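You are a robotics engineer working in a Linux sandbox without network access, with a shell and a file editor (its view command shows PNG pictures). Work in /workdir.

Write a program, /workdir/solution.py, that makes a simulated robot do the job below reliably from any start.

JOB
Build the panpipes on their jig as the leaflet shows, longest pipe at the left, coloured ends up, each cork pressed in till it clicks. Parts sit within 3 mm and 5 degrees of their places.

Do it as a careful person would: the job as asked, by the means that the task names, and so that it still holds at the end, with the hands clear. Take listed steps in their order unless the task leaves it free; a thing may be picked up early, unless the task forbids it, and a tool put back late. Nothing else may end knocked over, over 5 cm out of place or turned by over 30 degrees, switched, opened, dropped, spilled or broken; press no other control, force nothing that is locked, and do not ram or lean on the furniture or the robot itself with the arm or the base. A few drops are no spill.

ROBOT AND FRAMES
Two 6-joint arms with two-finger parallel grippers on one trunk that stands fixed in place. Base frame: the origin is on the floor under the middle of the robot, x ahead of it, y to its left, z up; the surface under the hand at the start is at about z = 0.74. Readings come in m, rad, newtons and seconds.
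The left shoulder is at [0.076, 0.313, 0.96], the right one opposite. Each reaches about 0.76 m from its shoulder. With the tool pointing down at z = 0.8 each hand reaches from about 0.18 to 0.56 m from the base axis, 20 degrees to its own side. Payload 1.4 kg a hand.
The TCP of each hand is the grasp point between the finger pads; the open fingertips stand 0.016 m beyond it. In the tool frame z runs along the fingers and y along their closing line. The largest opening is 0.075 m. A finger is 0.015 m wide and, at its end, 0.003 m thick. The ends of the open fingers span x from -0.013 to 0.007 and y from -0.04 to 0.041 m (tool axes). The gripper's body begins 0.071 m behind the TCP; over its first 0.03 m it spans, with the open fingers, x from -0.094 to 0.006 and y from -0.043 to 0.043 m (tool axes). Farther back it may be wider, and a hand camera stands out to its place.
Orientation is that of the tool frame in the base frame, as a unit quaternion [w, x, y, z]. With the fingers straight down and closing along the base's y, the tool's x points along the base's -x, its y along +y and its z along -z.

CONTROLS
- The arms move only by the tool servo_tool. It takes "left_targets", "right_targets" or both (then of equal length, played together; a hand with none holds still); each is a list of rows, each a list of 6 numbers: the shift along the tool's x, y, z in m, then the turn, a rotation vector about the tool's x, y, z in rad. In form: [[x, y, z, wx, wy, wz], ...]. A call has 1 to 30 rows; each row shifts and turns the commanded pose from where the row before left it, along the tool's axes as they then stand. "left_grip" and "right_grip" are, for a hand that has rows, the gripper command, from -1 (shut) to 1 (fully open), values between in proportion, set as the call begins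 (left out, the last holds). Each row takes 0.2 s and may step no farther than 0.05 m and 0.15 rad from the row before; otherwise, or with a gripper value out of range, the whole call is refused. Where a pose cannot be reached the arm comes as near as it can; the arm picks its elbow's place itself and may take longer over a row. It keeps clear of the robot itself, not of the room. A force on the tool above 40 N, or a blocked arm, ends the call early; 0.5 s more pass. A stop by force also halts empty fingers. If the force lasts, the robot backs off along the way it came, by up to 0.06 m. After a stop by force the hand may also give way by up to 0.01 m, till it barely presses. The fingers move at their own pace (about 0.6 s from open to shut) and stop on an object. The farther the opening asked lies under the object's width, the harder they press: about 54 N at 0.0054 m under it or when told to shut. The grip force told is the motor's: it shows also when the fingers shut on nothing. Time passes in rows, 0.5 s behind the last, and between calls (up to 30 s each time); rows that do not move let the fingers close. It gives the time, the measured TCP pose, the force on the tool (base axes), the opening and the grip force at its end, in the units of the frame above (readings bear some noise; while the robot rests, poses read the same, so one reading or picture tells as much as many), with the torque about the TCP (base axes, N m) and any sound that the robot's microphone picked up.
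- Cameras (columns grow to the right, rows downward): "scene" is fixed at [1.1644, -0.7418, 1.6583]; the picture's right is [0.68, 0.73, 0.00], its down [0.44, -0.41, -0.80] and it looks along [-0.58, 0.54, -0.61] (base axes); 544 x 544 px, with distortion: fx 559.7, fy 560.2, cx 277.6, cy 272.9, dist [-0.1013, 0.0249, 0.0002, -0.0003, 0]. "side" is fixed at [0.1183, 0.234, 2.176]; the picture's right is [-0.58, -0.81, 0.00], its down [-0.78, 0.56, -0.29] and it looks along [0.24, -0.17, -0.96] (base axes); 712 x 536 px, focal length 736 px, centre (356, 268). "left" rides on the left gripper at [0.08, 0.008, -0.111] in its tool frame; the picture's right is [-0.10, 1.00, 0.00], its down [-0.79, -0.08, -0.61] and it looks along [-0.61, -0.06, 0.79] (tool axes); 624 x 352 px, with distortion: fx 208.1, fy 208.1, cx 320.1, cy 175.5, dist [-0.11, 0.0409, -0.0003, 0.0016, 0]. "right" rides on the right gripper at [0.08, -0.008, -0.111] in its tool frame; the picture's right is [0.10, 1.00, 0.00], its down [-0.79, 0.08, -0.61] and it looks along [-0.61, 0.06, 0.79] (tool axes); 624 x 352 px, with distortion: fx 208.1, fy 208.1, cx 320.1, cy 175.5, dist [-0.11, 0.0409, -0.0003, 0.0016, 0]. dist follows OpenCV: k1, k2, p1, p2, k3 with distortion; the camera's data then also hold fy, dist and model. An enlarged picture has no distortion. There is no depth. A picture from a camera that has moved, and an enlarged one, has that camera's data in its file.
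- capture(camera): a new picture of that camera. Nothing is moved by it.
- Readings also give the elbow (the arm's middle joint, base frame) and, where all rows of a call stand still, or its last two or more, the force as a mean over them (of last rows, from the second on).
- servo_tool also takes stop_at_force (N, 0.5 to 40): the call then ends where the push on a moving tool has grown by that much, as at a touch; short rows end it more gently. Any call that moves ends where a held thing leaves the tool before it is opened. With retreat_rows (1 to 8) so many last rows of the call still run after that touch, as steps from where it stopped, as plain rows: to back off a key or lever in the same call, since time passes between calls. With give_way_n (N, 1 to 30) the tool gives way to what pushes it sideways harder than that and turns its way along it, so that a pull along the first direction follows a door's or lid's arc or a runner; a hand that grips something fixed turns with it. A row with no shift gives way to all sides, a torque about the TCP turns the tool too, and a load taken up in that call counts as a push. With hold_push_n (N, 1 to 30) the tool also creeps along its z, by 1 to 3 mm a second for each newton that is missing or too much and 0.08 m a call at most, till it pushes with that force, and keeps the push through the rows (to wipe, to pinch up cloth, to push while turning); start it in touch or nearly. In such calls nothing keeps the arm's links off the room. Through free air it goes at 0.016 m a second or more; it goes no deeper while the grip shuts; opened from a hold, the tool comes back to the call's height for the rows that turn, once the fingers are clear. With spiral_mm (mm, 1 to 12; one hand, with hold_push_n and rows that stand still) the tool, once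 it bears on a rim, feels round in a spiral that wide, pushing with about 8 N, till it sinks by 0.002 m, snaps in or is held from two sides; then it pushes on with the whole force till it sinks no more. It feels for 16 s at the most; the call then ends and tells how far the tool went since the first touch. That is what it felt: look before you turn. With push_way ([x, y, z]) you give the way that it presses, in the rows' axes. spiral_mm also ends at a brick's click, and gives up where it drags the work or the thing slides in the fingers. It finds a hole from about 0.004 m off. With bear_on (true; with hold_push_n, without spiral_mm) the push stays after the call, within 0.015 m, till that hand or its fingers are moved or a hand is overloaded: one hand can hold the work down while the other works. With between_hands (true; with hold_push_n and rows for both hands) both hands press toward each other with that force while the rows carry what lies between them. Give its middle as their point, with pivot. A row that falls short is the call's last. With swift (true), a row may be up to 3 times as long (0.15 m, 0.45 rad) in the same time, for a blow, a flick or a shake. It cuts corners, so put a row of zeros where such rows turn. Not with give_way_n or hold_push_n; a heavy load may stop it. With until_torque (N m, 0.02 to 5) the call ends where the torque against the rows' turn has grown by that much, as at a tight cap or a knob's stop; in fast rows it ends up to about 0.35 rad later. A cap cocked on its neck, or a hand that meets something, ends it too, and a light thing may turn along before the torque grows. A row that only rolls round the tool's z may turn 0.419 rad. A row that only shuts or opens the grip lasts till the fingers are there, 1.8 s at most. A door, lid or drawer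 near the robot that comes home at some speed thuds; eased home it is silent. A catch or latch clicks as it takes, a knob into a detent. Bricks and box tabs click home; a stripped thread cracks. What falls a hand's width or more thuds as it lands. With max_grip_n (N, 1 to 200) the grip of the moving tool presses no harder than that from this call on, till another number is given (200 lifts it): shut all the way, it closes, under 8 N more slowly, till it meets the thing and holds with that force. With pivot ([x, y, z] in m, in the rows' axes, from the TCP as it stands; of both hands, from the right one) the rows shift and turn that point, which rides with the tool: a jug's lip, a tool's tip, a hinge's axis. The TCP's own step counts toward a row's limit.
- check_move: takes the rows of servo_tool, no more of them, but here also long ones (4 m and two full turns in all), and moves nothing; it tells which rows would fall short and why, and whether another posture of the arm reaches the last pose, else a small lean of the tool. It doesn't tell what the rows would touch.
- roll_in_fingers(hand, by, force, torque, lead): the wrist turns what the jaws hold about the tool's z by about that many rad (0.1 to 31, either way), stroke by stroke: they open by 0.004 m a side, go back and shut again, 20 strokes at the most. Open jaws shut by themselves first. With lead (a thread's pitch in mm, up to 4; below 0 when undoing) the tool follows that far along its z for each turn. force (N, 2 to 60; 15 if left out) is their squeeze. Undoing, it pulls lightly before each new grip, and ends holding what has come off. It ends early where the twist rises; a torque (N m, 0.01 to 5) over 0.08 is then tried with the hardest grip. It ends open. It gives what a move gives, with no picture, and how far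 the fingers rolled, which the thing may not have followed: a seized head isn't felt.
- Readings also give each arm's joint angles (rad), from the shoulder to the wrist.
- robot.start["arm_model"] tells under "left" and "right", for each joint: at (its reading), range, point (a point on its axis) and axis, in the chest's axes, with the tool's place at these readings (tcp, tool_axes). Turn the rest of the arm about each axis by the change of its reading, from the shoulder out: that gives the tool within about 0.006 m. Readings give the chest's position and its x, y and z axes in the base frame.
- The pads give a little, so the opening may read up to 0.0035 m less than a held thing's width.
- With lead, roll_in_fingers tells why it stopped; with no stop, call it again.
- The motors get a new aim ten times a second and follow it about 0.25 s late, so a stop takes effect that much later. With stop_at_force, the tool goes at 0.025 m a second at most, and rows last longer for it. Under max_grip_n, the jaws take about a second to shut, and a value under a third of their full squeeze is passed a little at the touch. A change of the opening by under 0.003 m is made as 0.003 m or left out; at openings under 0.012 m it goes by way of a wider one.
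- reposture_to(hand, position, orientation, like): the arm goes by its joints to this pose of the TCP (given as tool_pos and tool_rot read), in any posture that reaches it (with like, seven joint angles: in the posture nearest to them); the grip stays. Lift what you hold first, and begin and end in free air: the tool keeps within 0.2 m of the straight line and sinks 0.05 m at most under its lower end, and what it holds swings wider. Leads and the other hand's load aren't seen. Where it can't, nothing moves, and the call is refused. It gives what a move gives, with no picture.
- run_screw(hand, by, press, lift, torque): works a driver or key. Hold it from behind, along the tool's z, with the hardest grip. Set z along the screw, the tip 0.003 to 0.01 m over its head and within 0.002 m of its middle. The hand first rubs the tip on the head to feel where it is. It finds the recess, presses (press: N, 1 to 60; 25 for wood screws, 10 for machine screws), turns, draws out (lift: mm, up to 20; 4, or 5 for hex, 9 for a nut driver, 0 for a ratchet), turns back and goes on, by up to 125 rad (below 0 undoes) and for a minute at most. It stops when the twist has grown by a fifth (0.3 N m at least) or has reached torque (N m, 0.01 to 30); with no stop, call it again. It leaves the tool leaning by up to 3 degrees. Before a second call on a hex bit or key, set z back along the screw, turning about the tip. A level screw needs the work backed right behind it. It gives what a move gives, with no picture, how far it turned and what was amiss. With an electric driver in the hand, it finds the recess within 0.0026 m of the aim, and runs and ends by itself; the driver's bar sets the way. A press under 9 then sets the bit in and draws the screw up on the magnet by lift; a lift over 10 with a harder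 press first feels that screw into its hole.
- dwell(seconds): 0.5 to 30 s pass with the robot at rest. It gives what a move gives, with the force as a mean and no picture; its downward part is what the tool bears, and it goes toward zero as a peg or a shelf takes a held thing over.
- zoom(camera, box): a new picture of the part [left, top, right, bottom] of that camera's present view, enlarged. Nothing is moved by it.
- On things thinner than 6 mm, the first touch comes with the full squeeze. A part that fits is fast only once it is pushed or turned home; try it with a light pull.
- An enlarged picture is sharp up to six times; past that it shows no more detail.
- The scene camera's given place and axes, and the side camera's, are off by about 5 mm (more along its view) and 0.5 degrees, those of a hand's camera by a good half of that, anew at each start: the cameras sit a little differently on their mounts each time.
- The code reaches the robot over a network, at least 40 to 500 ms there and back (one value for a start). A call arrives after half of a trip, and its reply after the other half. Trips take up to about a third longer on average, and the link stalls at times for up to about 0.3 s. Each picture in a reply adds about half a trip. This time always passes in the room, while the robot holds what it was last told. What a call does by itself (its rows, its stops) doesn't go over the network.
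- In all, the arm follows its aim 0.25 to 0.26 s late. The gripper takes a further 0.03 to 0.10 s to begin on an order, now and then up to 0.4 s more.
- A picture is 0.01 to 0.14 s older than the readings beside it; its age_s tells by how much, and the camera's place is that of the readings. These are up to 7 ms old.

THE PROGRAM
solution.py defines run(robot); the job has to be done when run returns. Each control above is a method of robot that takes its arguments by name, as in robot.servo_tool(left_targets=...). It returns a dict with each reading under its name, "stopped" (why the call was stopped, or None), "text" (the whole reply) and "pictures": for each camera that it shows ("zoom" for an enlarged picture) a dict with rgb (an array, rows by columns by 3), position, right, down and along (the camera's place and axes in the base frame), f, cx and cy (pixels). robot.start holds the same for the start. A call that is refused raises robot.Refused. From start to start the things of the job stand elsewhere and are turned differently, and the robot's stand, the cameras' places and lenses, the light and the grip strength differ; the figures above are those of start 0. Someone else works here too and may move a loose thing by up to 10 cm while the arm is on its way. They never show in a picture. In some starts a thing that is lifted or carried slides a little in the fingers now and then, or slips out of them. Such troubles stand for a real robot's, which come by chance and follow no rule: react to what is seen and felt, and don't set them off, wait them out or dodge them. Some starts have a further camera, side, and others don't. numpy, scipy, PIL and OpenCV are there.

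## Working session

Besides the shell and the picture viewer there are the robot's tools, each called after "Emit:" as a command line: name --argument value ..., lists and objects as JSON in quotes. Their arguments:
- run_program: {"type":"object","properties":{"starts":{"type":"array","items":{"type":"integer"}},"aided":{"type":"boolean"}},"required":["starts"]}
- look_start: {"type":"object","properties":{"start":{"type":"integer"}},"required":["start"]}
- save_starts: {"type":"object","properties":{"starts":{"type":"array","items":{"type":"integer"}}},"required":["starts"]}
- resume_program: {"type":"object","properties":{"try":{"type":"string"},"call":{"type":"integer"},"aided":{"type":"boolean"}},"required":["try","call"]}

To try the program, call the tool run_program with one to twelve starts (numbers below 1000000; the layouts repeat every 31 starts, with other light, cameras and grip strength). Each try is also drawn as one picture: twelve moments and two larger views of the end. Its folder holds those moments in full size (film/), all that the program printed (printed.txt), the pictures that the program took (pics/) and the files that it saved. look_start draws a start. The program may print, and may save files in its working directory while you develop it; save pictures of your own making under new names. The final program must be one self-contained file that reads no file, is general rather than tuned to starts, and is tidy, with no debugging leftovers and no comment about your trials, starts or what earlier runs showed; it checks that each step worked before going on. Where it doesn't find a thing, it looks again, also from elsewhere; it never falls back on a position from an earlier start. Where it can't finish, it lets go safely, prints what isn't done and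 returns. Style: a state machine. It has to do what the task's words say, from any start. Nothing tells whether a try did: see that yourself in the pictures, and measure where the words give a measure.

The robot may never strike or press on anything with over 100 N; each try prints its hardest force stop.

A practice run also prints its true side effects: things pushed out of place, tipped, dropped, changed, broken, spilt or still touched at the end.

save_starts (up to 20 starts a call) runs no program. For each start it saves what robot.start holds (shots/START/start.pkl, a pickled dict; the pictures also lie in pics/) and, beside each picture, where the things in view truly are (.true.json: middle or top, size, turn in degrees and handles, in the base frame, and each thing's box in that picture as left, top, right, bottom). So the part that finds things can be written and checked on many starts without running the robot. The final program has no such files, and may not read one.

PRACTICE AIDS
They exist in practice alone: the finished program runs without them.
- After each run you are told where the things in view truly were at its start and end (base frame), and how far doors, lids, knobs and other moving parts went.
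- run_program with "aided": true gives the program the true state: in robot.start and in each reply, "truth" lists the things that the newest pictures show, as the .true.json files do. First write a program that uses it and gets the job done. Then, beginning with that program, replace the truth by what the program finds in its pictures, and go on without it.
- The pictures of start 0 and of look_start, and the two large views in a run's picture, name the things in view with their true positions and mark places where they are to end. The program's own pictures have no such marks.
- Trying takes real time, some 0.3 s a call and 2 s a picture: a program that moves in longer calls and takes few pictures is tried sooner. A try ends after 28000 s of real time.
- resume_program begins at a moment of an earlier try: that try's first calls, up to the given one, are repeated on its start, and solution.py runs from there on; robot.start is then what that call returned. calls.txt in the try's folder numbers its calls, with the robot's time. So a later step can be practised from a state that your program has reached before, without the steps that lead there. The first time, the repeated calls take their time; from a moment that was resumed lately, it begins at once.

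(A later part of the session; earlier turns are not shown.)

Emit:
run_program --starts '[109,110,111,112,113,114,115,116]'

```text
start 109: the program ran to its end; ended at 1447 s after 860 calls; force stops 0; side effects: none; picture: runs/041_start109/film.png
truly, at the start (base frame, m): plain band middle [0.333, 0.018, 0.748], turned 47.0 degrees; strap band middle [0.6, 0.022, 0.748], turned -72.0 degrees; cane pipe middle [0.44, 0.27, 0.838], turned -87.0 degrees; cane pipe middle [0.443, 0.218, 0.829], turned -87.0 degrees; cane pipe middle [0.438, 0.322, 0.821], turned -87.0 degrees; cane pipe middle [0.386, 0.319, 0.81], turned -87.0 degrees; cane pipe middle [0.391, 0.215, 0.804], turned -87.0 degrees; cane pipe middle [0.337, 0.265, 0.797], turned -87.0 degrees; cane pipe middle [0.339, 0.213, 0.792], turned -87.0 degrees; cane pipe middle [0.334, 0.316, 0.788], turned -87.0 degrees; tuning cork middle [0.481, -0.185, 0.76], turned -78.0 degrees; tuning cork middle [0.359, -0.206, 0.749], turned 113.0 degrees; tuning cork middle [0.395, -0.263, 0.749], turned 94.0 degrees; tuning cork middle [0.527, -0.175, 0.76], turned -78.0 degrees; tuning cork middle [0.491, -0.325, 0.749], turned 1.0 degrees; tuning cork middle [0.573, -0.165, 0.76], turned -78.0 degrees
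truly, at the end (base frame, m): plain band middle [0.46, 0.03, 0.778], turned -90.0 degrees; strap band middle [0.46, 0.03, 0.81], turned -90.0 degrees; cane pipe middle [0.46, 0.103, 0.846], turned -170.0 degrees; cane pipe middle [0.46, 0.082, 0.837], turned -179.0 degrees; cane pipe middle [0.46, 0.061, 0.829], turned -144.0 degrees; cane pipe middle [0.46, 0.04, 0.819], turned -150.0 degrees; cane pipe middle [0.46, 0.019, 0.812], turned 179.0 degrees; cane pipe middle [0.46, -0.002, 0.805], turned -28.0 degrees; cane pipe middle [0.46, -0.023, 0.801], turned -40.0 degrees; cane pipe middle [0.46, -0.044, 0.796], turned -61.0 degrees; tuning cork middle [0.46, 0.019, 0.867], turned -39.0 degrees; tuning cork middle [0.46, 0.061, 0.9], turned -71.0 degrees; tuning cork middle [0.46, 0.103, 0.934], turned -100.0 degrees; tuning cork middle [0.46, -0.002, 0.852], turned 0.0 degrees; tuning cork middle [0.46, 0.04, 0.879], turned -73.0 degrees; tuning cork middle [0.46, -0.023, 0.843], turned 0.0 degrees
calls 860 real 1586s cpu 152s mem 219/295 open 0 clicked 8 unseen []
272 insert: the pipe 6 sticks on its way down

start 110: the program ran to its end; ended at 1720 s after 948 calls; force stops 0; side effects: none; picture: runs/041_start110/film.png
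truly, at the start (base frame, m): plain band middle [0.37, 0.124, 0.748], turned 86.0 degrees; strap band middle [0.633, 0.125, 0.748], turned -93.0 degrees; cane pipe middle [0.576, 0.334, 0.838], turned -105.0 degrees; cane pipe middle [0.563, 0.284, 0.829], turned -105.0 degrees; cane pipe middle [0.59, 0.385, 0.821], turned -105.0 degrees; cane pipe middle [0.539, 0.398, 0.81], turned -105.0 degrees; cane pipe middle [0.513, 0.297, 0.804], turned -105.0 degrees; cane pipe middle [0.476, 0.361, 0.797], turned -105.0 degrees; cane pipe middle [0.463, 0.311, 0.792], turned -105.0 degrees; cane pipe middle [0.489, 0.411, 0.788], turned -105.0 degrees; tuning cork middle [0.448, -0.1, 0.749], turned 39.0 degrees; tuning cork middle [0.429, -0.158, 0.749], turned 142.0 degrees; tuning cork middle [0.475, -0.283, 0.749], turned -20.0 degrees; tuning cork middle [0.528, -0.111, 0.76], turned -85.0 degrees; tuning cork middle [0.546, -0.278, 0.749], turned -29.0 degrees; tuning cork middle [0.569, -0.077, 0.749], turned 174.0 degrees
truly, at the end (base frame, m): plain band middle [0.51, 0.08, 0.778], turned 90.0 degrees; strap band middle [0.51, 0.079, 0.81], turned -90.0 degrees; cane pipe middle [0.51, 0.153, 0.846], turned -129.0 degrees; cane pipe middle [0.51, 0.132, 0.837], turned -160.0 degrees; cane pipe middle [0.51, 0.111, 0.829], turned -142.0 degrees; cane pipe middle [0.51, 0.091, 0.819], turned -10.0 degrees; cane pipe middle [0.51, 0.07, 0.813], turned -101.0 degrees; cane pipe middle [0.51, 0.048, 0.805], turned 28.0 degrees; cane pipe middle [0.51, 0.027, 0.801], turned -72.0 degrees; cane pipe middle [0.51, 0.006, 0.796], turned 77.0 degrees; tuning cork middle [0.51, 0.048, 0.852], turned -79.0 degrees; tuning cork middle [0.51, 0.132, 0.916], turned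 -120.0 degrees; tuning cork middle [0.51, 0.07, 0.867], turned -79.0 degrees; tuning cork middle [0.51, 0.153, 0.934], turned -91.0 degrees; tuning cork middle [0.51, 0.091, 0.879], turned -80.0 degrees; tuning cork middle [0.51, 0.006, 0.835], turned -86.0 degrees
calls 948 real 1843s cpu 161s mem 199/333 open 0 clicked 8 unseen []

start 111: the program ran to its end; ended at 1582 s after 942 calls; force stops 0; side effects: none; picture: runs/041_start111/film.png
truly, at the start (base frame, m): plain band middle [0.677, 0.046, 0.748], turned 75.0 degrees; strap band middle [0.575, -0.008, 0.748], turned -76.0 degrees; cane pipe middle [0.534, 0.294, 0.838], turned -120.0 degrees; cane pipe middle [0.508, 0.25, 0.829], turned -120.0 degrees; cane pipe middle [0.56, 0.339, 0.821], turned -120.0 degrees; cane pipe middle [0.515, 0.366, 0.81], turned -120.0 degrees; cane pipe middle [0.463, 0.276, 0.804], turned -120.0 degrees; cane pipe middle [0.444, 0.347, 0.797], turned -120.0 degrees; cane pipe middle [0.418, 0.302, 0.792], turned -120.0 degrees; cane pipe middle [0.471, 0.392, 0.788], turned -120.0 degrees; tuning cork middle [0.482, -0.107, 0.749], turned 12.0 degrees; tuning cork middle [0.434, -0.215, 0.76], turned -90.0 degrees; tuning cork middle [0.428, -0.311, 0.749], turned 171.0 degrees; tuning cork middle [0.481, -0.168, 0.76], turned -90.0 degrees; tuning cork middle [0.481, -0.262, 0.76], turned -90.0 degrees; tuning cork middle [0.598, -0.154, 0.749], turned -174.0 degrees
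truly, at the end (base frame, m): plain band middle [0.46, 0.03, 0.778], turned 90.0 degrees; strap band middle [0.46, 0.029, 0.81], turned -90.0 degrees; cane pipe middle [0.46, 0.103, 0.846], turned -160.0 degrees; cane pipe middle [0.46, 0.083, 0.837], turned -170.0 degrees; cane pipe middle [0.46, 0.062, 0.829], turned -170.0 degrees; cane pipe middle [0.46, 0.04, 0.819], turned -169.0 degrees; cane pipe middle [0.46, 0.02, 0.812], turned -180.0 degrees; cane pipe middle [0.46, -0.002, 0.805], turned -110.0 degrees; cane pipe middle [0.46, -0.023, 0.801], turned -76.0 degrees; cane pipe middle [0.46, -0.044, 0.796], turned -79.0 degrees; tuning cork middle [0.46, 0.083, 0.916], turned 164.0 degrees; tuning cork middle [0.46, 0.062, 0.9], turned -120.0 degrees; tuning cork middle [0.46, 0.02, 0.867], turned -100.0 degrees; tuning cork middle [0.46, 0.103, 0.934], turned -49.0 degrees; tuning cork middle [0.46, 0.04, 0.879], turned -100.0 degrees; tuning cork middle [0.46, -0.023, 0.843], turned -108.0 degrees
calls 942 real 1725s cpu 170s mem 189/447 open 0 clicked 8 unseen []
350 release: the pipe 8 does not sit right
743 carry: the cork has slid in the fingers
769 approach: the fingers have no room at the cork
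791 search cork
809 carry: the cork is not seen over its place

start 112: the program ran to its end; ended at 1658 s after 905 calls; force stops 0; side effects: none; picture: runs/041_start112/film.png
truly, at the start (base frame, m): plain band middle [0.569, 0.024, 0.748], turned -95.0 degrees; strap band middle [0.651, -0.016, 0.748], turned -108.0 degrees; cane pipe middle [0.472, 0.356, 0.838], turned -89.0 degrees; cane pipe middle [0.474, 0.304, 0.829], turned -89.0 degrees; cane pipe middle [0.471, 0.408, 0.821], turned -89.0 degrees; cane pipe middle [0.419, 0.407, 0.81], turned -89.0 degrees; cane pipe middle [0.422, 0.303, 0.804], turned -89.0 degrees; cane pipe middle [0.368, 0.354, 0.797], turned -89.0 degrees; cane pipe middle [0.37, 0.302, 0.792], turned -89.0 degrees; cane pipe middle [0.367, 0.406, 0.788], turned -89.0 degrees; tuning cork middle [0.388, -0.026, 0.749], turned 10.0 degrees; tuning cork middle [0.457, -0.218, 0.76], turned -73.0 degrees; tuning cork middle [0.382, -0.199, 0.749], turned -25.0 degrees; tuning cork middle [0.51, -0.062, 0.749], turned -156.0 degrees; tuning cork middle [0.515, -0.249, 0.76], turned -73.0 degrees; tuning cork middle [0.533, -0.146, 0.76], turned -73.0 degrees
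truly, at the end (base frame, m): plain band middle [0.46, 0.08, 0.778], turned -90.0 degrees; strap band middle [0.46, 0.079, 0.81], turned -90.0 degrees; cane pipe middle [0.46, 0.153, 0.846], turned -159.0 degrees; cane pipe middle [0.46, 0.132, 0.837], turned -170.0 degrees; cane pipe middle [0.46, 0.111, 0.829], turned -120.0 degrees; cane pipe middle [0.46, 0.09, 0.819], turned -80.0 degrees; cane pipe middle [0.46, 0.069, 0.812], turned 150.0 degrees; cane pipe middle [0.46, 0.048, 0.805], turned 160.0 degrees; cane pipe middle [0.46, 0.027, 0.801], turned 160.0 degrees; cane pipe middle [0.46, 0.006, 0.796], turned 160.0 degrees; tuning cork middle [0.46, 0.111, 0.9], turned -70.0 degrees; tuning cork middle [0.46, 0.132, 0.916], turned -40.0 degrees; tuning cork middle [0.46, 0.153, 0.934], turned 101.0 degrees; tuning cork middle [0.46, 0.006, 0.835], turned -87.0 degrees; tuning cork middle [0.46, 0.09, 0.879], turned 1.0 degrees; tuning cork middle [0.46, 0.027, 0.843], turned 62.0 degrees
calls 905 real 1828s cpu 163s mem 196/372 open 0 clicked 8 unseen []

start 113: the program ran to its end; ended at 1712 s after 1028 calls; force stops 0; side effects: none; picture: runs/041_start113/film.png
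truly, at the start (base frame, m): plain band middle [0.255, 0.194, 0.748], turned -108.0 degrees; strap band middle [0.322, -0.047, 0.748], turned -107.0 degrees; cane pipe middle [0.599, 0.316, 0.838], turned -86.0 degrees; cane pipe middle [0.602, 0.265, 0.829], turned -86.0 degrees; cane pipe middle [0.595, 0.368, 0.821], turned -86.0 degrees; cane pipe middle [0.543, 0.365, 0.81], turned -86.0 degrees; cane pipe middle [0.55, 0.261, 0.804], turned -86.0 degrees; cane pipe middle [0.495, 0.31, 0.797], turned -86.0 degrees; cane pipe middle [0.498, 0.258, 0.792], turned -86.0 degrees; cane pipe middle [0.492, 0.362, 0.788], turned -86.0 degrees; tuning cork middle [0.414, -0.068, 0.749], turned 161.0 degrees; tuning cork middle [0.443, -0.21, 0.76], turned -90.0 degrees; tuning cork middle [0.391, -0.232, 0.749], turned -63.0 degrees; tuning cork middle [0.478, -0.109, 0.749], turned 11.0 degrees; tuning cork middle [0.481, -0.289, 0.749], turned 103.0 degrees; tuning cork middle [0.529, -0.083, 0.749], turned 125.0 degrees
truly, at the end (base frame, m): plain band middle [0.46, 0.03, 0.778], turned -90.0 degrees; strap band middle [0.46, 0.029, 0.81], turned -90.0 degrees; cane pipe middle [0.46, 0.103, 0.846], turned 162.0 degrees; cane pipe middle [0.46, 0.082, 0.837], turned -180.0 degrees; cane pipe middle [0.46, 0.061, 0.829], turned 170.0 degrees; cane pipe middle [0.46, 0.04, 0.819], turned -120.0 degrees; cane pipe middle [0.46, 0.019, 0.812], turned -56.0 degrees; cane pipe middle [0.46, -0.002, 0.805], turned -60.0 degrees; cane pipe middle [0.46, -0.023, 0.801], turned -41.0 degrees; cane pipe middle [0.46, -0.044, 0.796], turned -42.0 degrees; tuning cork middle [0.46, -0.023, 0.843], turned -52.0 degrees; tuning cork middle [0.46, 0.061, 0.9], turned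 -100.0 degrees; tuning cork middle [0.46, 0.103, 0.934], turned 99.0 degrees; tuning cork middle [0.46, -0.044, 0.835], turned -3.0 degrees; tuning cork middle [0.46, 0.082, 0.916], turned -71.0 degrees; tuning cork middle [0.46, -0.002, 0.852], turned -80.0 degrees
calls 1028 real 1902s cpu 235s mem 227/403 open 0 clicked 8 unseen []
10 search plain band
414 approach: the strap band is not where it was
414 search strap band
655 approach: the cork is not where it was
655 search cork
694 approach: the cork is not where it was
694 search cork
698 approach: the fingers have no room at the cork
813 approach: the fingers have no room at the cork
831 search cork
876 approach: the right arm does not get where it is sent

start 114: the program ran to its end; ended at 1370 s after 864 calls; force stops 0; side effects: none; picture: runs/041_start114/film.png
truly, at the start (base frame, m): plain band middle [0.602, 0.05, 0.748], turned -180.0 degrees; strap band middle [0.4, 0.137, 0.748], turned -94.0 degrees; cane pipe middle [0.571, 0.323, 0.838], turned -95.0 degrees; cane pipe middle [0.567, 0.271, 0.829], turned -95.0 degrees; cane pipe middle [0.576, 0.375, 0.821], turned -95.0 degrees; cane pipe middle [0.525, 0.38, 0.81], turned -95.0 degrees; cane pipe middle [0.515, 0.276, 0.804], turned -95.0 degrees; cane pipe middle [0.468, 0.333, 0.797], turned -95.0 degrees; cane pipe middle [0.463, 0.281, 0.792], turned -95.0 degrees; cane pipe middle [0.473, 0.385, 0.788], turned -95.0 degrees; tuning cork middle [0.393, -0.138, 0.749], turned 33.0 degrees; tuning cork middle [0.401, -0.184, 0.749], turned 79.0 degrees; tuning cork middle [0.383, -0.239, 0.749], turned 141.0 degrees; tuning cork middle [0.471, -0.085, 0.749], turned -117.0 degrees; tuning cork middle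 [0.467, -0.28, 0.749], turned 102.0 degrees; tuning cork middle [0.567, -0.109, 0.749], turned 77.0 degrees
truly, at the end (base frame, m): plain band middle [0.46, 0.08, 0.778], turned 90.0 degrees; strap band middle [0.46, 0.079, 0.81], turned -90.0 degrees; cane pipe middle [0.46, 0.153, 0.846], turned -113.0 degrees; cane pipe middle [0.46, 0.132, 0.837], turned -180.0 degrees; cane pipe middle [0.46, 0.111, 0.829], turned 169.0 degrees; cane pipe middle [0.46, 0.09, 0.819], turned -90.0 degrees; cane pipe middle [0.46, 0.069, 0.812], turned -180.0 degrees; cane pipe middle [0.46, 0.048, 0.805], turned 160.0 degrees; cane pipe middle [0.46, 0.027, 0.801], turned -70.0 degrees; cane pipe middle [0.46, 0.007, 0.796], turned -161.0 degrees; tuning cork middle [0.46, 0.09, 0.879], turned -70.0 degrees; tuning cork middle [0.46, 0.132, 0.916], turned -81.0 degrees; tuning cork middle [0.46, 0.153, 0.934], turned -90.0 degrees; tuning cork middle [0.46, 0.027, 0.843], turned -127.0 degrees; tuning cork middle [0.46, 0.111, 0.9], turned -117.0 degrees; tuning cork middle [0.46, 0.007, 0.835], turned -79.0 degrees
calls 864 real 1521s cpu 163s mem 221/560 open 0 clicked 8 unseen []
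442 approach: the cork is not where it was
442 search cork

start 115: the program ran to its end; ended at 1766 s after 938 calls; force stops 0; side effects: none; picture: runs/041_start115/film.png
truly, at the start (base frame, m): plain band middle [0.623, -0.002, 0.748], turned 73.0 degrees; strap band middle [0.393, -0.022, 0.748], turned -115.0 degrees; cane pipe middle [0.466, 0.294, 0.838], turned -95.0 degrees; cane pipe middle [0.461, 0.242, 0.829], turned -95.0 degrees; cane pipe middle [0.47, 0.346, 0.821], turned -95.0 degrees; cane pipe middle [0.418, 0.35, 0.81], turned -95.0 degrees; cane pipe middle [0.409, 0.247, 0.804], turned -95.0 degrees; cane pipe middle [0.362, 0.303, 0.797], turned -95.0 degrees; cane pipe middle [0.357, 0.251, 0.792], turned -95.0 degrees; cane pipe middle [0.367, 0.355, 0.788], turned -95.0 degrees; tuning cork middle [0.446, -0.174, 0.749], turned 173.0 degrees; tuning cork middle [0.493, -0.21, 0.76], turned -90.0 degrees; tuning cork middle [0.397, -0.268, 0.749], turned 118.0 degrees; tuning cork middle [0.528, -0.127, 0.749], turned 114.0 degrees; tuning cork middle [0.54, -0.257, 0.76], turned -90.0 degrees; tuning cork middle [0.627, -0.179, 0.749], turned 175.0 degrees
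truly, at the end (base frame, m): plain band middle [0.51, 0.03, 0.778], turned 90.0 degrees; strap band middle [0.51, 0.03, 0.81], turned -90.0 degrees; cane pipe middle [0.51, 0.103, 0.846], turned -113.0 degrees; cane pipe middle [0.51, 0.082, 0.837], turned -151.0 degrees; cane pipe middle [0.51, 0.061, 0.829], turned -150.0 degrees; cane pipe middle [0.51, 0.04, 0.819], turned -90.0 degrees; cane pipe middle [0.51, 0.019, 0.813], turned -75.0 degrees; cane pipe middle [0.51, -0.002, 0.805], turned -79.0 degrees; cane pipe middle [0.51, -0.023, 0.801], turned -50.0 degrees; cane pipe middle [0.51, -0.044, 0.796], turned -86.0 degrees; tuning cork middle [0.51, 0.019, 0.867], turned -79.0 degrees; tuning cork middle [0.51, 0.082, 0.916], turned -90.0 degrees; tuning cork middle [0.51, 0.103, 0.934], turned -100.0 degrees; tuning cork middle [0.51, -0.044, 0.835], turned -71.0 degrees; tuning cork middle [0.51, 0.061, 0.9], turned -20.0 degrees; tuning cork middle [0.51, -0.002, 0.852], turned -143.0 degrees
calls 938 real 1960s cpu 277s mem 232/510 open 0 clicked 8 unseen []
351 approach: the strap band is not where it was
351 search strap band
385 carry: the right arm was stopped: stopped in row 4 (right hand): the held thing left the tool; th
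387 search strap band

start 116: the program ran to its end; ended at 1514 s after 907 calls; force stops 0; side effects: none; picture: runs/041_start116/film.png
truly, at the start (base frame, m): plain band middle [0.702, 0.351, 0.748], turned 64.0 degrees; strap band middle [0.59, 0.04, 0.748], turned -92.0 degrees; cane pipe middle [0.565, 0.284, 0.838], turned -87.0 degrees; cane pipe middle [0.569, 0.233, 0.829], turned -87.0 degrees; cane pipe middle [0.562, 0.336, 0.821], turned -87.0 degrees; cane pipe middle [0.51, 0.333, 0.81], turned -87.0 degrees; cane pipe middle [0.517, 0.229, 0.804], turned -87.0 degrees; cane pipe middle [0.462, 0.278, 0.797], turned -87.0 degrees; cane pipe middle [0.465, 0.226, 0.792], turned -87.0 degrees; cane pipe middle [0.458, 0.33, 0.788], turned -87.0 degrees; tuning cork middle [0.449, -0.128, 0.749], turned -21.0 degrees; tuning cork middle [0.422, -0.189, 0.749], turned 9.0 degrees; tuning cork middle [0.429, -0.23, 0.749], turned 170.0 degrees; tuning cork middle [0.54, -0.163, 0.76], turned -90.0 degrees; tuning cork middle [0.559, -0.291, 0.749], turned 32.0 degrees; tuning cork middle [0.619, -0.115, 0.749], turned -160.0 degrees
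truly, at the end (base frame, m): plain band middle [0.51, 0.03, 0.778], turned -90.0 degrees; strap band middle [0.51, 0.03, 0.81], turned -90.0 degrees; cane pipe middle [0.51, 0.103, 0.846], turned -111.0 degrees; cane pipe middle [0.51, 0.082, 0.837], turned 180.0 degrees; cane pipe middle [0.51, 0.061, 0.829], turned -140.0 degrees; cane pipe middle [0.51, 0.04, 0.819], turned -165.0 degrees; cane pipe middle [0.51, 0.019, 0.813], turned -60.0 degrees; cane pipe middle [0.51, -0.002, 0.805], turned -84.0 degrees; cane pipe middle [0.51, -0.023, 0.801], turned -37.0 degrees; cane pipe middle [0.51, -0.043, 0.796], turned -81.0 degrees; tuning cork middle [0.509, 0.103, 0.934], turned 95.0 degrees; tuning cork middle [0.51, 0.061, 0.9], turned -80.0 degrees; tuning cork middle [0.51, 0.019, 0.867], turned -110.0 degrees; tuning cork middle [0.51, 0.04, 0.879], turned 9.0 degrees; tuning cork middle [0.51, -0.002, 0.852], turned -80.0 degrees; tuning cork middle [0.51, -0.023, 0.843], turned -81.0 degrees
calls 907 real 1663s cpu 155s mem 228/337 open 0 clicked 8 unseen []
10 search plain band
```

Emit:
run_program --starts '[117,118,119,120,121,122,123,138]'

```text
start 117: the program ran to its end; ended at 1377 s after 853 calls; force stops 0; side effects: none; picture: runs/042_start117/film.png
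truly, at the start (base frame, m): plain band middle [0.545, 0.064, 0.748], turned -90.0 degrees; strap band middle [0.617, 0.047, 0.748], turned 81.0 degrees; cane pipe middle [0.548, 0.327, 0.838], turned -82.0 degrees; cane pipe middle [0.555, 0.276, 0.829], turned -82.0 degrees; cane pipe middle [0.54, 0.379, 0.821], turned -82.0 degrees; cane pipe middle [0.489, 0.371, 0.81], turned -82.0 degrees; cane pipe middle [0.503, 0.268, 0.804], turned -82.0 degrees; cane pipe middle [0.445, 0.313, 0.797], turned -82.0 degrees; cane pipe middle [0.452, 0.261, 0.792], turned -82.0 degrees; cane pipe middle [0.437, 0.364, 0.788], turned -82.0 degrees; tuning cork middle [0.378, -0.121, 0.749], turned 45.0 degrees; tuning cork middle [0.384, -0.168, 0.749], turned -49.0 degrees; tuning cork middle [0.432, -0.281, 0.749], turned -116.0 degrees; tuning cork middle [0.484, -0.136, 0.76], turned -88.0 degrees; tuning cork middle [0.47, -0.304, 0.749], turned -122.0 degrees; tuning cork middle [0.52, -0.106, 0.749], turned 91.0 degrees
truly, at the end (base frame, m): plain band middle [0.46, 0.08, 0.778], turned -90.0 degrees; strap band middle [0.461, 0.08, 0.81], turned 90.0 degrees; cane pipe middle [0.46, 0.153, 0.846], turned -170.0 degrees; cane pipe middle [0.46, 0.132, 0.837], turned -179.0 degrees; cane pipe middle [0.46, 0.112, 0.829], turned -146.0 degrees; cane pipe middle [0.46, 0.09, 0.819], turned 61.0 degrees; cane pipe middle [0.46, 0.07, 0.812], turned 81.0 degrees; cane pipe middle [0.46, 0.048, 0.805], turned 160.0 degrees; cane pipe middle [0.46, 0.027, 0.801], turned 135.0 degrees; cane pipe middle [0.46, 0.006, 0.796], turned 160.0 degrees; tuning cork middle [0.46, 0.09, 0.879], turned -70.0 degrees; tuning cork middle [0.46, 0.153, 0.934], turned 100.0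 degrees; tuning cork middle [0.46, 0.027, 0.843], turned -107.0 degrees; tuning cork middle [0.46, 0.132, 0.916], turned -29.0 degrees; tuning cork middle [0.46, 0.07, 0.867], turned -98.0 degrees; tuning cork middle [0.46, 0.006, 0.835], turned -57.0 degrees
calls 853 real 1502s cpu 150s mem 193/284 open 0 clicked 8 unseen []
622 approach: the cork is not where it was
622 search cork
714 approach: the fingers have no room at the cork

start 118: the program ran to its end; ended at 1402 s after 886 calls; force stops 0; side effects: none; picture: runs/042_start118/film.png
truly, at the start (base frame, m): plain band middle [0.545, -0.038, 0.748], turned -88.0 degrees; strap band middle [0.645, -0.031, 0.748], turned 101.0 degrees; cane pipe middle [0.554, 0.26, 0.838], turned -80.0 degrees; cane pipe middle [0.563, 0.209, 0.829], turned -80.0 degrees; cane pipe middle [0.545, 0.311, 0.821], turned -80.0 degrees; cane pipe middle [0.494, 0.302, 0.81], turned -80.0 degrees; cane pipe middle [0.512, 0.2, 0.804], turned -80.0 degrees; cane pipe middle [0.452, 0.242, 0.797], turned -80.0 degrees; cane pipe middle [0.461, 0.191, 0.792], turned -80.0 degrees; cane pipe middle [0.443, 0.293, 0.788], turned -80.0 degrees; tuning cork middle [0.406, -0.19, 0.749], turned 91.0 degrees; tuning cork middle [0.386, -0.282, 0.749], turned -89.0 degrees; tuning cork middle [0.422, -0.333, 0.749], turned -79.0 degrees; tuning cork middle [0.482, -0.161, 0.749], turned 87.0 degrees; tuning cork middle [0.49, -0.307, 0.76], turned -90.0 degrees; tuning cork middle [0.584, -0.244, 0.749], turned -89.0 degrees
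truly, at the end (base frame, m): plain band middle [0.46, -0.021, 0.778], turned -90.0 degrees; strap band middle [0.46, -0.021, 0.81], turned 90.0 degrees; cane pipe middle [0.46, 0.053, 0.846], turned -140.0 degrees; cane pipe middle [0.46, 0.033, 0.837], turned 169.0 degrees; cane pipe middle [0.46, 0.011, 0.829], turned -160.0 degrees; cane pipe middle [0.46, -0.009, 0.819], turned -90.0 degrees; cane pipe middle [0.46, -0.031, 0.812], turned -49.0 degrees; cane pipe middle [0.46, -0.052, 0.805], turned -30.0 degrees; cane pipe middle [0.46, -0.073, 0.801], turned -36.0 degrees; cane pipe middle [0.46, -0.093, 0.796], turned -30.0 degrees; tuning cork middle [0.46, -0.073, 0.843], turned -83.0 degrees; tuning cork middle [0.46, 0.011, 0.9], turned -130.0 degrees; tuning cork middle [0.46, -0.009, 0.879], turned -82.0 degrees; tuning cork middle [0.46, -0.093, 0.835], turned -92.0 degrees; tuning cork middle [0.46, 0.054, 0.934], turned -130.0 degrees; tuning cork middle [0.46, -0.031, 0.867], turned -60.0 degrees
calls 886 real 1564s cpu 159s mem 233/343 open 0 clicked 8 unseen []
757 search cork

start 119: the program ran to its end; ended at 1491 s after 846 calls; force stops 0; side effects: none; picture: runs/042_start119/film.png
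truly, at the start (base frame, m): plain band middle [0.36, 0.169, 0.748], turned -100.0 degrees; strap band middle [0.55, 0.141, 0.748], turned 92.0 degrees; cane pipe middle [0.408, 0.415, 0.838], turned -83.0 degrees; cane pipe middle [0.415, 0.363, 0.829], turned -83.0 degrees; cane pipe middle [0.402, 0.467, 0.821], turned -83.0 degrees; cane pipe middle [0.35, 0.46, 0.81], turned -83.0 degrees; cane pipe middle [0.363, 0.357, 0.804], turned -83.0 degrees; cane pipe middle [0.305, 0.402, 0.797], turned -83.0 degrees; cane pipe middle [0.311, 0.351, 0.792], turned -83.0 degrees; cane pipe middle [0.299, 0.454, 0.788], turned -83.0 degrees; tuning cork middle [0.378, -0.009, 0.749], turned -103.0 degrees; tuning cork middle [0.387, -0.102, 0.749], turned 42.0 degrees; tuning cork middle [0.443, -0.157, 0.76], turned -90.0 degrees; tuning cork middle [0.49, -0.063, 0.76], turned -90.0 degrees; tuning cork middle [0.506, -0.19, 0.749], turned -58.0 degrees; tuning cork middle [0.589, -0.012, 0.749], turned 98.0 degrees
truly, at the end (base frame, m): plain band middle [0.46, 0.13, 0.778], turned 90.0 degrees; strap band middle [0.461, 0.13, 0.81], turned 90.0 degrees; cane pipe middle [0.46, 0.203, 0.846], turned -159.0 degrees; cane pipe middle [0.46, 0.183, 0.837], turned 121.0 degrees; cane pipe middle [0.46, 0.161, 0.829], turned -159.0 degrees; cane pipe middle [0.46, 0.14, 0.819], turned 70.0 degrees; cane pipe middle [0.46, 0.119, 0.812], turned -180.0 degrees; cane pipe middle [0.46, 0.098, 0.805], turned 159.0 degrees; cane pipe middle [0.46, 0.077, 0.801], turned 159.0 degrees; cane pipe middle [0.46, 0.056, 0.796], turned 160.0 degrees; tuning cork middle [0.46, 0.119, 0.867], turned -120.0 degrees; tuning cork middle [0.46, 0.14, 0.879], turned -91.0 degrees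; tuning cork middle [0.46, 0.203, 0.934], turned -91.0 degrees; tuning cork middle [0.46, 0.183, 0.916], turned -91.0 degrees; tuning cork middle [0.46, 0.098, 0.852], turned -94.0 degrees; tuning cork middle [0.46, 0.077, 0.843], turned -80.0 degrees
calls 846 real 1591s cpu 139s mem 187/464 open 0 clicked 8 unseen []

start 120: the program ran to its end; ended at 1656 s after 916 calls; force stops 0; side effects: none; picture: runs/042_start120/film.png
truly, at the start (base frame, m): plain band middle [0.319, 0.11, 0.748], turned 60.0 degrees; strap band middle [0.611, 0.102, 0.748], turned -103.0 degrees; cane pipe middle [0.543, 0.33, 0.838], turned -91.0 degrees; cane pipe middle [0.543, 0.278, 0.829], turned -91.0 degrees; cane pipe middle [0.544, 0.382, 0.821], turned -91.0 degrees; cane pipe middle [0.492, 0.383, 0.81], turned -91.0 degrees; cane pipe middle [0.491, 0.279, 0.804], turned -91.0 degrees; cane pipe middle [0.439, 0.332, 0.797], turned -91.0 degrees; cane pipe middle [0.439, 0.28, 0.792], turned -91.0 degrees; cane pipe middle [0.44, 0.384, 0.788], turned -91.0 degrees; tuning cork middle [0.446, -0.082, 0.749], turned -17.0 degrees; tuning cork middle [0.385, -0.176, 0.749], turned 28.0 degrees; tuning cork middle [0.443, -0.246, 0.749], turned 4.0 degrees; tuning cork middle [0.51, -0.075, 0.749], turned 61.0 degrees; tuning cork middle [0.482, -0.269, 0.749], turned -115.0 degrees; tuning cork middle [0.559, -0.076, 0.749], turned -175.0 degrees
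truly, at the end (base frame, m): plain band middle [0.46, 0.08, 0.778], turned -90.0 degrees; strap band middle [0.46, 0.08, 0.81], turned -90.0 degrees; cane pipe middle [0.46, 0.153, 0.846], turned -169.0 degrees; cane pipe middle [0.46, 0.132, 0.837], turned -170.0 degrees; cane pipe middle [0.46, 0.111, 0.829], turned -180.0 degrees; cane pipe middle [0.46, 0.09, 0.819], turned -125.0 degrees; cane pipe middle [0.46, 0.069, 0.812], turned -180.0 degrees; cane pipe middle [0.46, 0.048, 0.805], turned 150.0 degrees; cane pipe middle [0.46, 0.028, 0.801], turned -60.0 degrees; cane pipe middle [0.46, 0.006, 0.796], turned 150.0 degrees; tuning cork middle [0.46, 0.006, 0.835], turned -108.0 degrees; tuning cork middle [0.46, 0.111, 0.9], turned -69.0 degrees; tuning cork middle [0.46, 0.132, 0.916], turned -71.0 degrees; tuning cork middle [0.46, 0.048, 0.852], turned -81.0 degrees; tuning cork middle [0.46, 0.09, 0.879], turned -110.0 degrees; tuning cork middle [0.46, 0.069, 0.867], turned -112.0 degrees
calls 916 real 1770s cpu 165s mem 236/386 open 0 clicked 8 unseen []

start 121: the program ran to its end; ended at 1634 s after 998 calls; force stops 0; side effects: none; picture: runs/042_start121/film.png
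truly, at the start (base frame, m): plain band middle [0.37, 0.01, 0.748], turned -104.0 degrees; strap band middle [0.678, 0.152, 0.748], turned -117.0 degrees; cane pipe middle [0.502, 0.33, 0.838], turned -56.0 degrees; cane pipe middle [0.531, 0.287, 0.829], turned -56.0 degrees; cane pipe middle [0.474, 0.374, 0.821], turned -56.0 degrees; cane pipe middle [0.43, 0.345, 0.81], turned -56.0 degrees; cane pipe middle [0.488, 0.258, 0.804], turned -56.0 degrees; cane pipe middle [0.416, 0.273, 0.797], turned -56.0 degrees; cane pipe middle [0.445, 0.229, 0.792], turned -56.0 degrees; cane pipe middle [0.387, 0.316, 0.788], turned -56.0 degrees; tuning cork middle [0.463, -0.084, 0.749], turned -102.0 degrees; tuning cork middle [0.493, -0.21, 0.76], turned -90.0 degrees; tuning cork middle [0.459, -0.26, 0.749], turned -178.0 degrees; tuning cork middle [0.577, -0.131, 0.749], turned 50.0 degrees; tuning cork middle [0.54, -0.257, 0.76], turned -90.0 degrees; tuning cork middle [0.636, -0.111, 0.749], turned 25.0 degrees
truly, at the end (base frame, m): plain band middle [0.51, 0.03, 0.778], turned -90.0 degrees; strap band middle [0.51, 0.029, 0.81], turned -90.0 degrees; cane pipe middle [0.51, 0.103, 0.846], turned -140.0 degrees; cane pipe middle [0.51, 0.082, 0.837], turned -161.0 degrees; cane pipe middle [0.51, 0.061, 0.829], turned -160.0 degrees; cane pipe middle [0.51, 0.04, 0.819], turned -104.0 degrees; cane pipe middle [0.51, 0.019, 0.813], turned -31.0 degrees; cane pipe middle [0.51, -0.002, 0.805], turned -30.0 degrees; cane pipe middle [0.51, -0.023, 0.801], turned -34.0 degrees; cane pipe middle [0.51, -0.044, 0.796], turned -55.0 degrees; tuning cork middle [0.51, -0.023, 0.843], turned -67.0 degrees; tuning cork middle [0.51, 0.103, 0.934], turned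 -89.0 degrees; tuning cork middle [0.51, 0.019, 0.867], turned -110.0 degrees; tuning cork middle [0.51, -0.044, 0.835], turned -102.0 degrees; tuning cork middle [0.51, 0.082, 0.916], turned -41.0 degrees; tuning cork middle [0.51, 0.061, 0.9], turned -80.0 degrees
calls 998 real 1803s cpu 176s mem 227/363 open 0 clicked 8 unseen []
14 approach: the fingers have no room at the plain band
713 approach: the fingers have no room at the cork
782 search cork
823 approach: the fingers have no room at the cork
859 carry: the cork has slid in the fingers

start 122: the program ran to its end; ended at 1523 s after 895 calls; force stops 0; side effects: none; picture: runs/042_start122/film.png
truly, at the start (base frame, m): plain band middle [0.529, -0.029, 0.748], turned -93.0 degrees; strap band middle [0.62, 0.008, 0.748], turned -101.0 degrees; cane pipe middle [0.629, 0.266, 0.838], turned -74.0 degrees; cane pipe middle [0.643, 0.216, 0.829], turned -74.0 degrees; cane pipe middle [0.615, 0.316, 0.821], turned -74.0 degrees; cane pipe middle [0.565, 0.302, 0.81], turned -74.0 degrees; cane pipe middle [0.593, 0.202, 0.804], turned -74.0 degrees; cane pipe middle [0.529, 0.238, 0.797], turned -74.0 degrees; cane pipe middle [0.543, 0.188, 0.792], turned -74.0 degrees; cane pipe middle [0.515, 0.288, 0.788], turned -74.0 degrees; tuning cork middle [0.443, -0.155, 0.75], turned 145.0 degrees; tuning cork middle [0.404, -0.249, 0.749], turned -153.0 degrees; tuning cork middle [0.443, -0.307, 0.76], turned -90.0 degrees; tuning cork middle [0.49, -0.213, 0.76], turned -90.0 degrees; tuning cork middle [0.476, -0.347, 0.749], turned 21.0 degrees; tuning cork middle [0.575, -0.193, 0.749], turned 161.0 degrees
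truly, at the end (base frame, m): plain band middle [0.46, -0.02, 0.778], turned -90.0 degrees; strap band middle [0.46, -0.021, 0.81], turned -90.0 degrees; cane pipe middle [0.46, 0.053, 0.846], turned 169.0 degrees; cane pipe middle [0.46, 0.032, 0.837], turned 170.0 degrees; cane pipe middle [0.46, 0.011, 0.829], turned -122.0 degrees; cane pipe middle [0.46, -0.009, 0.819], turned -90.0 degrees; cane pipe middle [0.46, -0.03, 0.812], turned -30.0 degrees; cane pipe middle [0.46, -0.052, 0.805], turned -42.0 degrees; cane pipe middle [0.46, -0.073, 0.801], turned -34.0 degrees; cane pipe middle [0.46, -0.093, 0.796], turned -51.0 degrees; tuning cork middle [0.46, -0.093, 0.835], turned -122.0 degrees; tuning cork middle [0.46, -0.073, 0.843], turned -82.0 degrees; tuning cork middle [0.46, 0.032, 0.916], turned -60.0 degrees; tuning cork middle [0.46, 0.011, 0.9], turned -69.0 degrees; tuning cork middle [0.46, 0.053, 0.934], turned -70.0 degrees; tuning cork middle [0.46, -0.03, 0.867], turned -68.0 degrees
calls 895 real 1656s cpu 163s mem 210/363 open 0 clicked 8 unseen []
754 approach: the fingers have no room at the cork

start 123: the program ran to its end; ended at 1510 s after 909 calls; force stops 0; side effects: none; picture: runs/042_start123/film.png
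truly, at the start (base frame, m): plain band middle [0.25, 0.292, 0.748], turned -98.0 degrees; strap band middle [0.566, 0.141, 0.748], turned 61.0 degrees; cane pipe middle [0.567, 0.347, 0.838], turned -104.0 degrees; cane pipe middle [0.554, 0.296, 0.829], turned -104.0 degrees; cane pipe middle [0.579, 0.397, 0.821], turned -104.0 degrees; cane pipe middle [0.529, 0.41, 0.81], turned -104.0 degrees; cane pipe middle [0.504, 0.309, 0.804], turned -104.0 degrees; cane pipe middle [0.466, 0.372, 0.797], turned -104.0 degrees; cane pipe middle [0.453, 0.321, 0.792], turned -104.0 degrees; cane pipe middle [0.478, 0.422, 0.788], turned -104.0 degrees; tuning cork middle [0.438, -0.107, 0.76], turned -99.0 degrees; tuning cork middle [0.431, -0.154, 0.76], turned -99.0 degrees; tuning cork middle [0.424, -0.2, 0.76], turned -99.0 degrees; tuning cork middle [0.484, -0.115, 0.76], turned -99.0 degrees; tuning cork middle [0.469, -0.289, 0.749], turned 122.0 degrees; tuning cork middle [0.591, -0.119, 0.749], turned 129.0 degrees
truly, at the end (base frame, m): plain band middle [0.46, 0.08, 0.778], turned -90.0 degrees; strap band middle [0.46, 0.079, 0.81], turned 90.0 degrees; cane pipe middle [0.46, 0.153, 0.846], turned -169.0 degrees; cane pipe middle [0.46, 0.132, 0.837], turned -160.0 degrees; cane pipe middle [0.46, 0.111, 0.829], turned -180.0 degrees; cane pipe middle [0.46, 0.09, 0.819], turned -90.0 degrees; cane pipe middle [0.46, 0.069, 0.812], turned 180.0 degrees; cane pipe middle [0.46, 0.048, 0.805], turned 71.0 degrees; cane pipe middle [0.46, 0.028, 0.801], turned -80.0 degrees; cane pipe middle [0.46, 0.006, 0.796], turned -160.0 degrees; tuning cork middle [0.46, 0.09, 0.879], turned -20.0 degrees; tuning cork middle [0.46, 0.153, 0.934], turned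 -120.0 degrees; tuning cork middle [0.46, 0.132, 0.916], turned 3.0 degrees; tuning cork middle [0.46, 0.069, 0.867], turned -9.0 degrees; tuning cork middle [0.46, 0.028, 0.843], turned -101.0 degrees; tuning cork middle [0.46, 0.006, 0.835], turned -92.0 degrees
calls 909 real 1613s cpu 141s mem 219/406 open 0 clicked 8 unseen []
10 search plain band
739 carry: the cork is not seen over its place

start 138: the program ran to its end; ended at 1516 s after 913 calls; force stops 0; side effects: none; picture: runs/042_start138/film.png
truly, at the start (base frame, m): plain band middle [0.569, 0.102, 0.748], turned -89.0 degrees; strap band middle [0.635, 0.152, 0.748], turned -87.0 degrees; cane pipe middle [0.421, 0.299, 0.838], turned -65.0 degrees; cane pipe middle [0.443, 0.252, 0.829], turned -65.0 degrees; cane pipe middle [0.4, 0.346, 0.821], turned -65.0 degrees; cane pipe middle [0.352, 0.324, 0.81], turned -65.0 degrees; cane pipe middle [0.396, 0.23, 0.804], turned -65.0 degrees; cane pipe middle [0.327, 0.255, 0.797], turned -65.0 degrees; cane pipe middle [0.349, 0.208, 0.792], turned -65.0 degrees; cane pipe middle [0.305, 0.302, 0.788], turned -65.0 degrees; tuning cork middle [0.372, -0.128, 0.76], turned -79.0 degrees; tuning cork middle [0.38, -0.174, 0.76], turned -79.0 degrees; tuning cork middle [0.443, -0.281, 0.749], turned 53.0 degrees; tuning cork middle [0.418, -0.119, 0.76], turned -79.0 degrees; tuning cork middle [0.5, -0.299, 0.749], turned -41.0 degrees; tuning cork middle [0.597, -0.109, 0.749], turned -37.0 degrees
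truly, at the end (base frame, m): plain band middle [0.46, 0.079, 0.778], turned -90.0 degrees; strap band middle [0.46, 0.079, 0.81], turned -90.0 degrees; cane pipe middle [0.46, 0.153, 0.846], turned -160.0 degrees; cane pipe middle [0.46, 0.132, 0.837], turned 160.0 degrees; cane pipe middle [0.46, 0.111, 0.829], turned -151.0 degrees; cane pipe middle [0.46, 0.09, 0.819], turned -90.0 degrees; cane pipe middle [0.46, 0.069, 0.812], turned 158.0 degrees; cane pipe middle [0.46, 0.048, 0.805], turned -50.0 degrees; cane pipe middle [0.46, 0.027, 0.801], turned -21.0 degrees; cane pipe middle [0.46, 0.006, 0.796], turned -44.0 degrees; tuning cork middle [0.46, 0.069, 0.867], turned -89.0 degrees; tuning cork middle [0.46, 0.132, 0.916], turned -70.0 degrees; tuning cork middle [0.46, 0.111, 0.9], turned -82.0 degrees; tuning cork middle [0.46, 0.153, 0.934], turned -13.0 degrees; tuning cork middle [0.46, 0.09, 0.879], turned -70.0 degrees; tuning cork middle [0.46, 0.006, 0.835], turned -61.0 degrees
calls 913 real 1680s cpu 158s mem 222/267 open 0 clicked 8 unseen []
499 insert: the cork is not seen over its place
505 carry: the cork is not seen over its place
511 carry: the cork is not seen over its place
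760 approach: the fingers have no room at the cork
778 carry: the cork has slid in the fingers
```

```bash
cd /workdir && cat seg.sh && ./seg.sh 041_start109 262 284 170 | head -70
```

```text
#!/bin/bash
# seg.sh run from to : log between calls
awk -v a=$2 -v b=$3 '/^== /{match($0,/call [0-9]+/); n=substr($0,RSTART+5,RLENGTH-5)+0} /^ +#[0-9]+ /{n=substr($1,2)+0} /^ +[0-9]+ line/{n=$1+0} /^ +call [0-9]+/{n=$2+0} /^ +press [0-9]+/{n=$2+0} n>=a&&n<=b' runs/$1/log.txt | sed -e 's/ sd\[.*//' -e 's/  */ /g' | cut -c1-${4:-150}
 #262 jig 0.88/206 [-0.3 0.2 -0.1 0.0 0.1 0.1]
 #262 pipe 5 0.94/66 [0.5 -0.2 -0.0 -0.1 -0.1 -0.1]
 #262 pipe 6 0.94/43 [-0.2 -0.3 0.4 -0.2 0.3 -0.0]
 gate 30: part vs seat [-1.3 0.4 36.7] turn [0.02 0.13 0.39]
 263 line h=32.5 err [0.2 0.8 0.2] turn [ 0.12 -0.07 0.34] F [0.8 0.9 0.1] gap 17
 264 line h=29.0 err [0.1 0.7 1.4] turn [ 0.19 -0.16 0.28] F [0.4 0.3 1. ] gap 17
 265 line h=26.0 err [0.7 1.7 1.8] turn [ 0.39 -0.33 0.41] F [ 0.7 -0.3 2.5] gap 17
 266 line h=24.5 err [1. 1.7 3. ] turn [ 0.41 -0.32 0.2 ] F [ 0.2 -1. 2.3] gap 17
 #267 jig 0.90/140 [0.3 -0.8 -0.4 -0.1 0.0 -0.1]
 #267 pipe 5 0.79/13 BAD [-0.1 0.0 0.0 0.0 0.1 -0.0]
 #268 jig 0.88/196 [-0.2 0.1 -0.1 0.0 0.0 0.1]
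 #268 pipe 5 0.93/57 [0.3 -0.1 0.0 -0.1 -0.1 -0.0]
 #267 pipe 6 0.82/83 [-0.6 -0.1 -0.1 -0.1 0.4 -0.0]
 #268 pipe 6 0.97/45 [-0.8 -0.7 0.4 -0.3 0.5 -0.1]
 gate 30: part vs seat [ 0.3 1.3 28.1] turn [ 0.02 -0. 0.2 ]
 269 line h=18.1 err [1.7 4.7 2.1] turn [ 0.81 -0.33 0.21] F [-0.5 0.5 1.7] gap 17
 270 line h=10.2 err [2. 4.4 2. ] turn [ 0.75 -0.27 -0.03] F [ 0.5 -0.1 0.8] gap 17
 271 line h=2.2 err [2.3 4.2 2.5] turn [ 0.96 -0.48 0.17] F [-0.6 1. 1.3] gap 17
 272 line h=-1.2 err [1.4 4.6 4.3] turn [ 1.02 -0.13 0.09] F [-6.2 -3.3 4. ] gap 17
!! MISHAP the pipe 6 sticks on its way down
== recover (call 272, 548s) mem 217/295
== carry (call 273, 555s) mem 217/295
 #277 jig 0.85/215 [3.4 0.2 -0.5 -0.3 -0.6 -0.1]
 #277 pipe 5 0.87/30 [-0.1 0.3 -0.3 0.1 0.3 -0.0]
 #278 jig 0.76/88 [-0.1 -1.2 0.3 -0.5 -0.0 0.0]
 #278 pipe 5 0.98/52 [0.0 0.1 0.1 0.2 0.1 0.0]
 #277 pipe 6 0.93/87 [0.4 0.4 0.0 0.5 -0.4 -0.2]
 #278 pipe 6 0.97/47 [-0.3 -0.4 -0.1 -0.5 0.4 0.0]
 follow pipe 6 True [-3.9 -3.5 0.6 -1.8 2.3 -0.0]
 gate 30: part vs seat [ -0.4 -15.2 46.9] turn [-2.73 -0.28 0.05]
 holding h102/t45 watcher at [235.9 -37.6 856.7]
== insert (call 278, 576s) mem 217/295
 279 line h=36.0 err [ 0.4 -0. 0. ] turn [-0.19 -0.3 0.12] F [1.3 0.6 0.4] gap 17
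 #280 jig 0.90/142 [0.7 -0.7 -0.5 -0.3 -0.2 -0.1]
 #280 pipe 5 0.82/21 [-0.1 0.1 -0.2 0.0 0.1 -0.0]
 #281 jig 0.81/83 [-0.1 0.0 0.0 -0.0 0.0 0.0]
 #281 pipe 5 0.99/52 [0.0 0.1 0.1 0.1 0.0 0.0]
 #280 pipe 6 0.93/84 [0.3 0.3 -0.0 0.3 -0.2 -0.1]
 #281 pipe 6 0.95/48 [-0.2 -0.3 -0.2 -0.4 0.2 0.0]
 gate 30: part vs seat [-0. 0.3 36.3] turn [-0.11 -0.24 0.24]
 282 line h=32.5 err [-0.4 0.6 0. ] turn [-0.08 -0.1 0.31] F [-2.3 -0.2 0.1] gap 17
 283 line h=29.0 err [-0.8 0.3 0. ] turn [-0.13 -0.09 0.28] F [-0.9 0.5 1.2] gap 17
 284 line h=26.0 err [-0.2 0.7 -0.3] turn [-0.1 -0.11 0.32] F [-2.5 -1.5 0.4] gap 17
```

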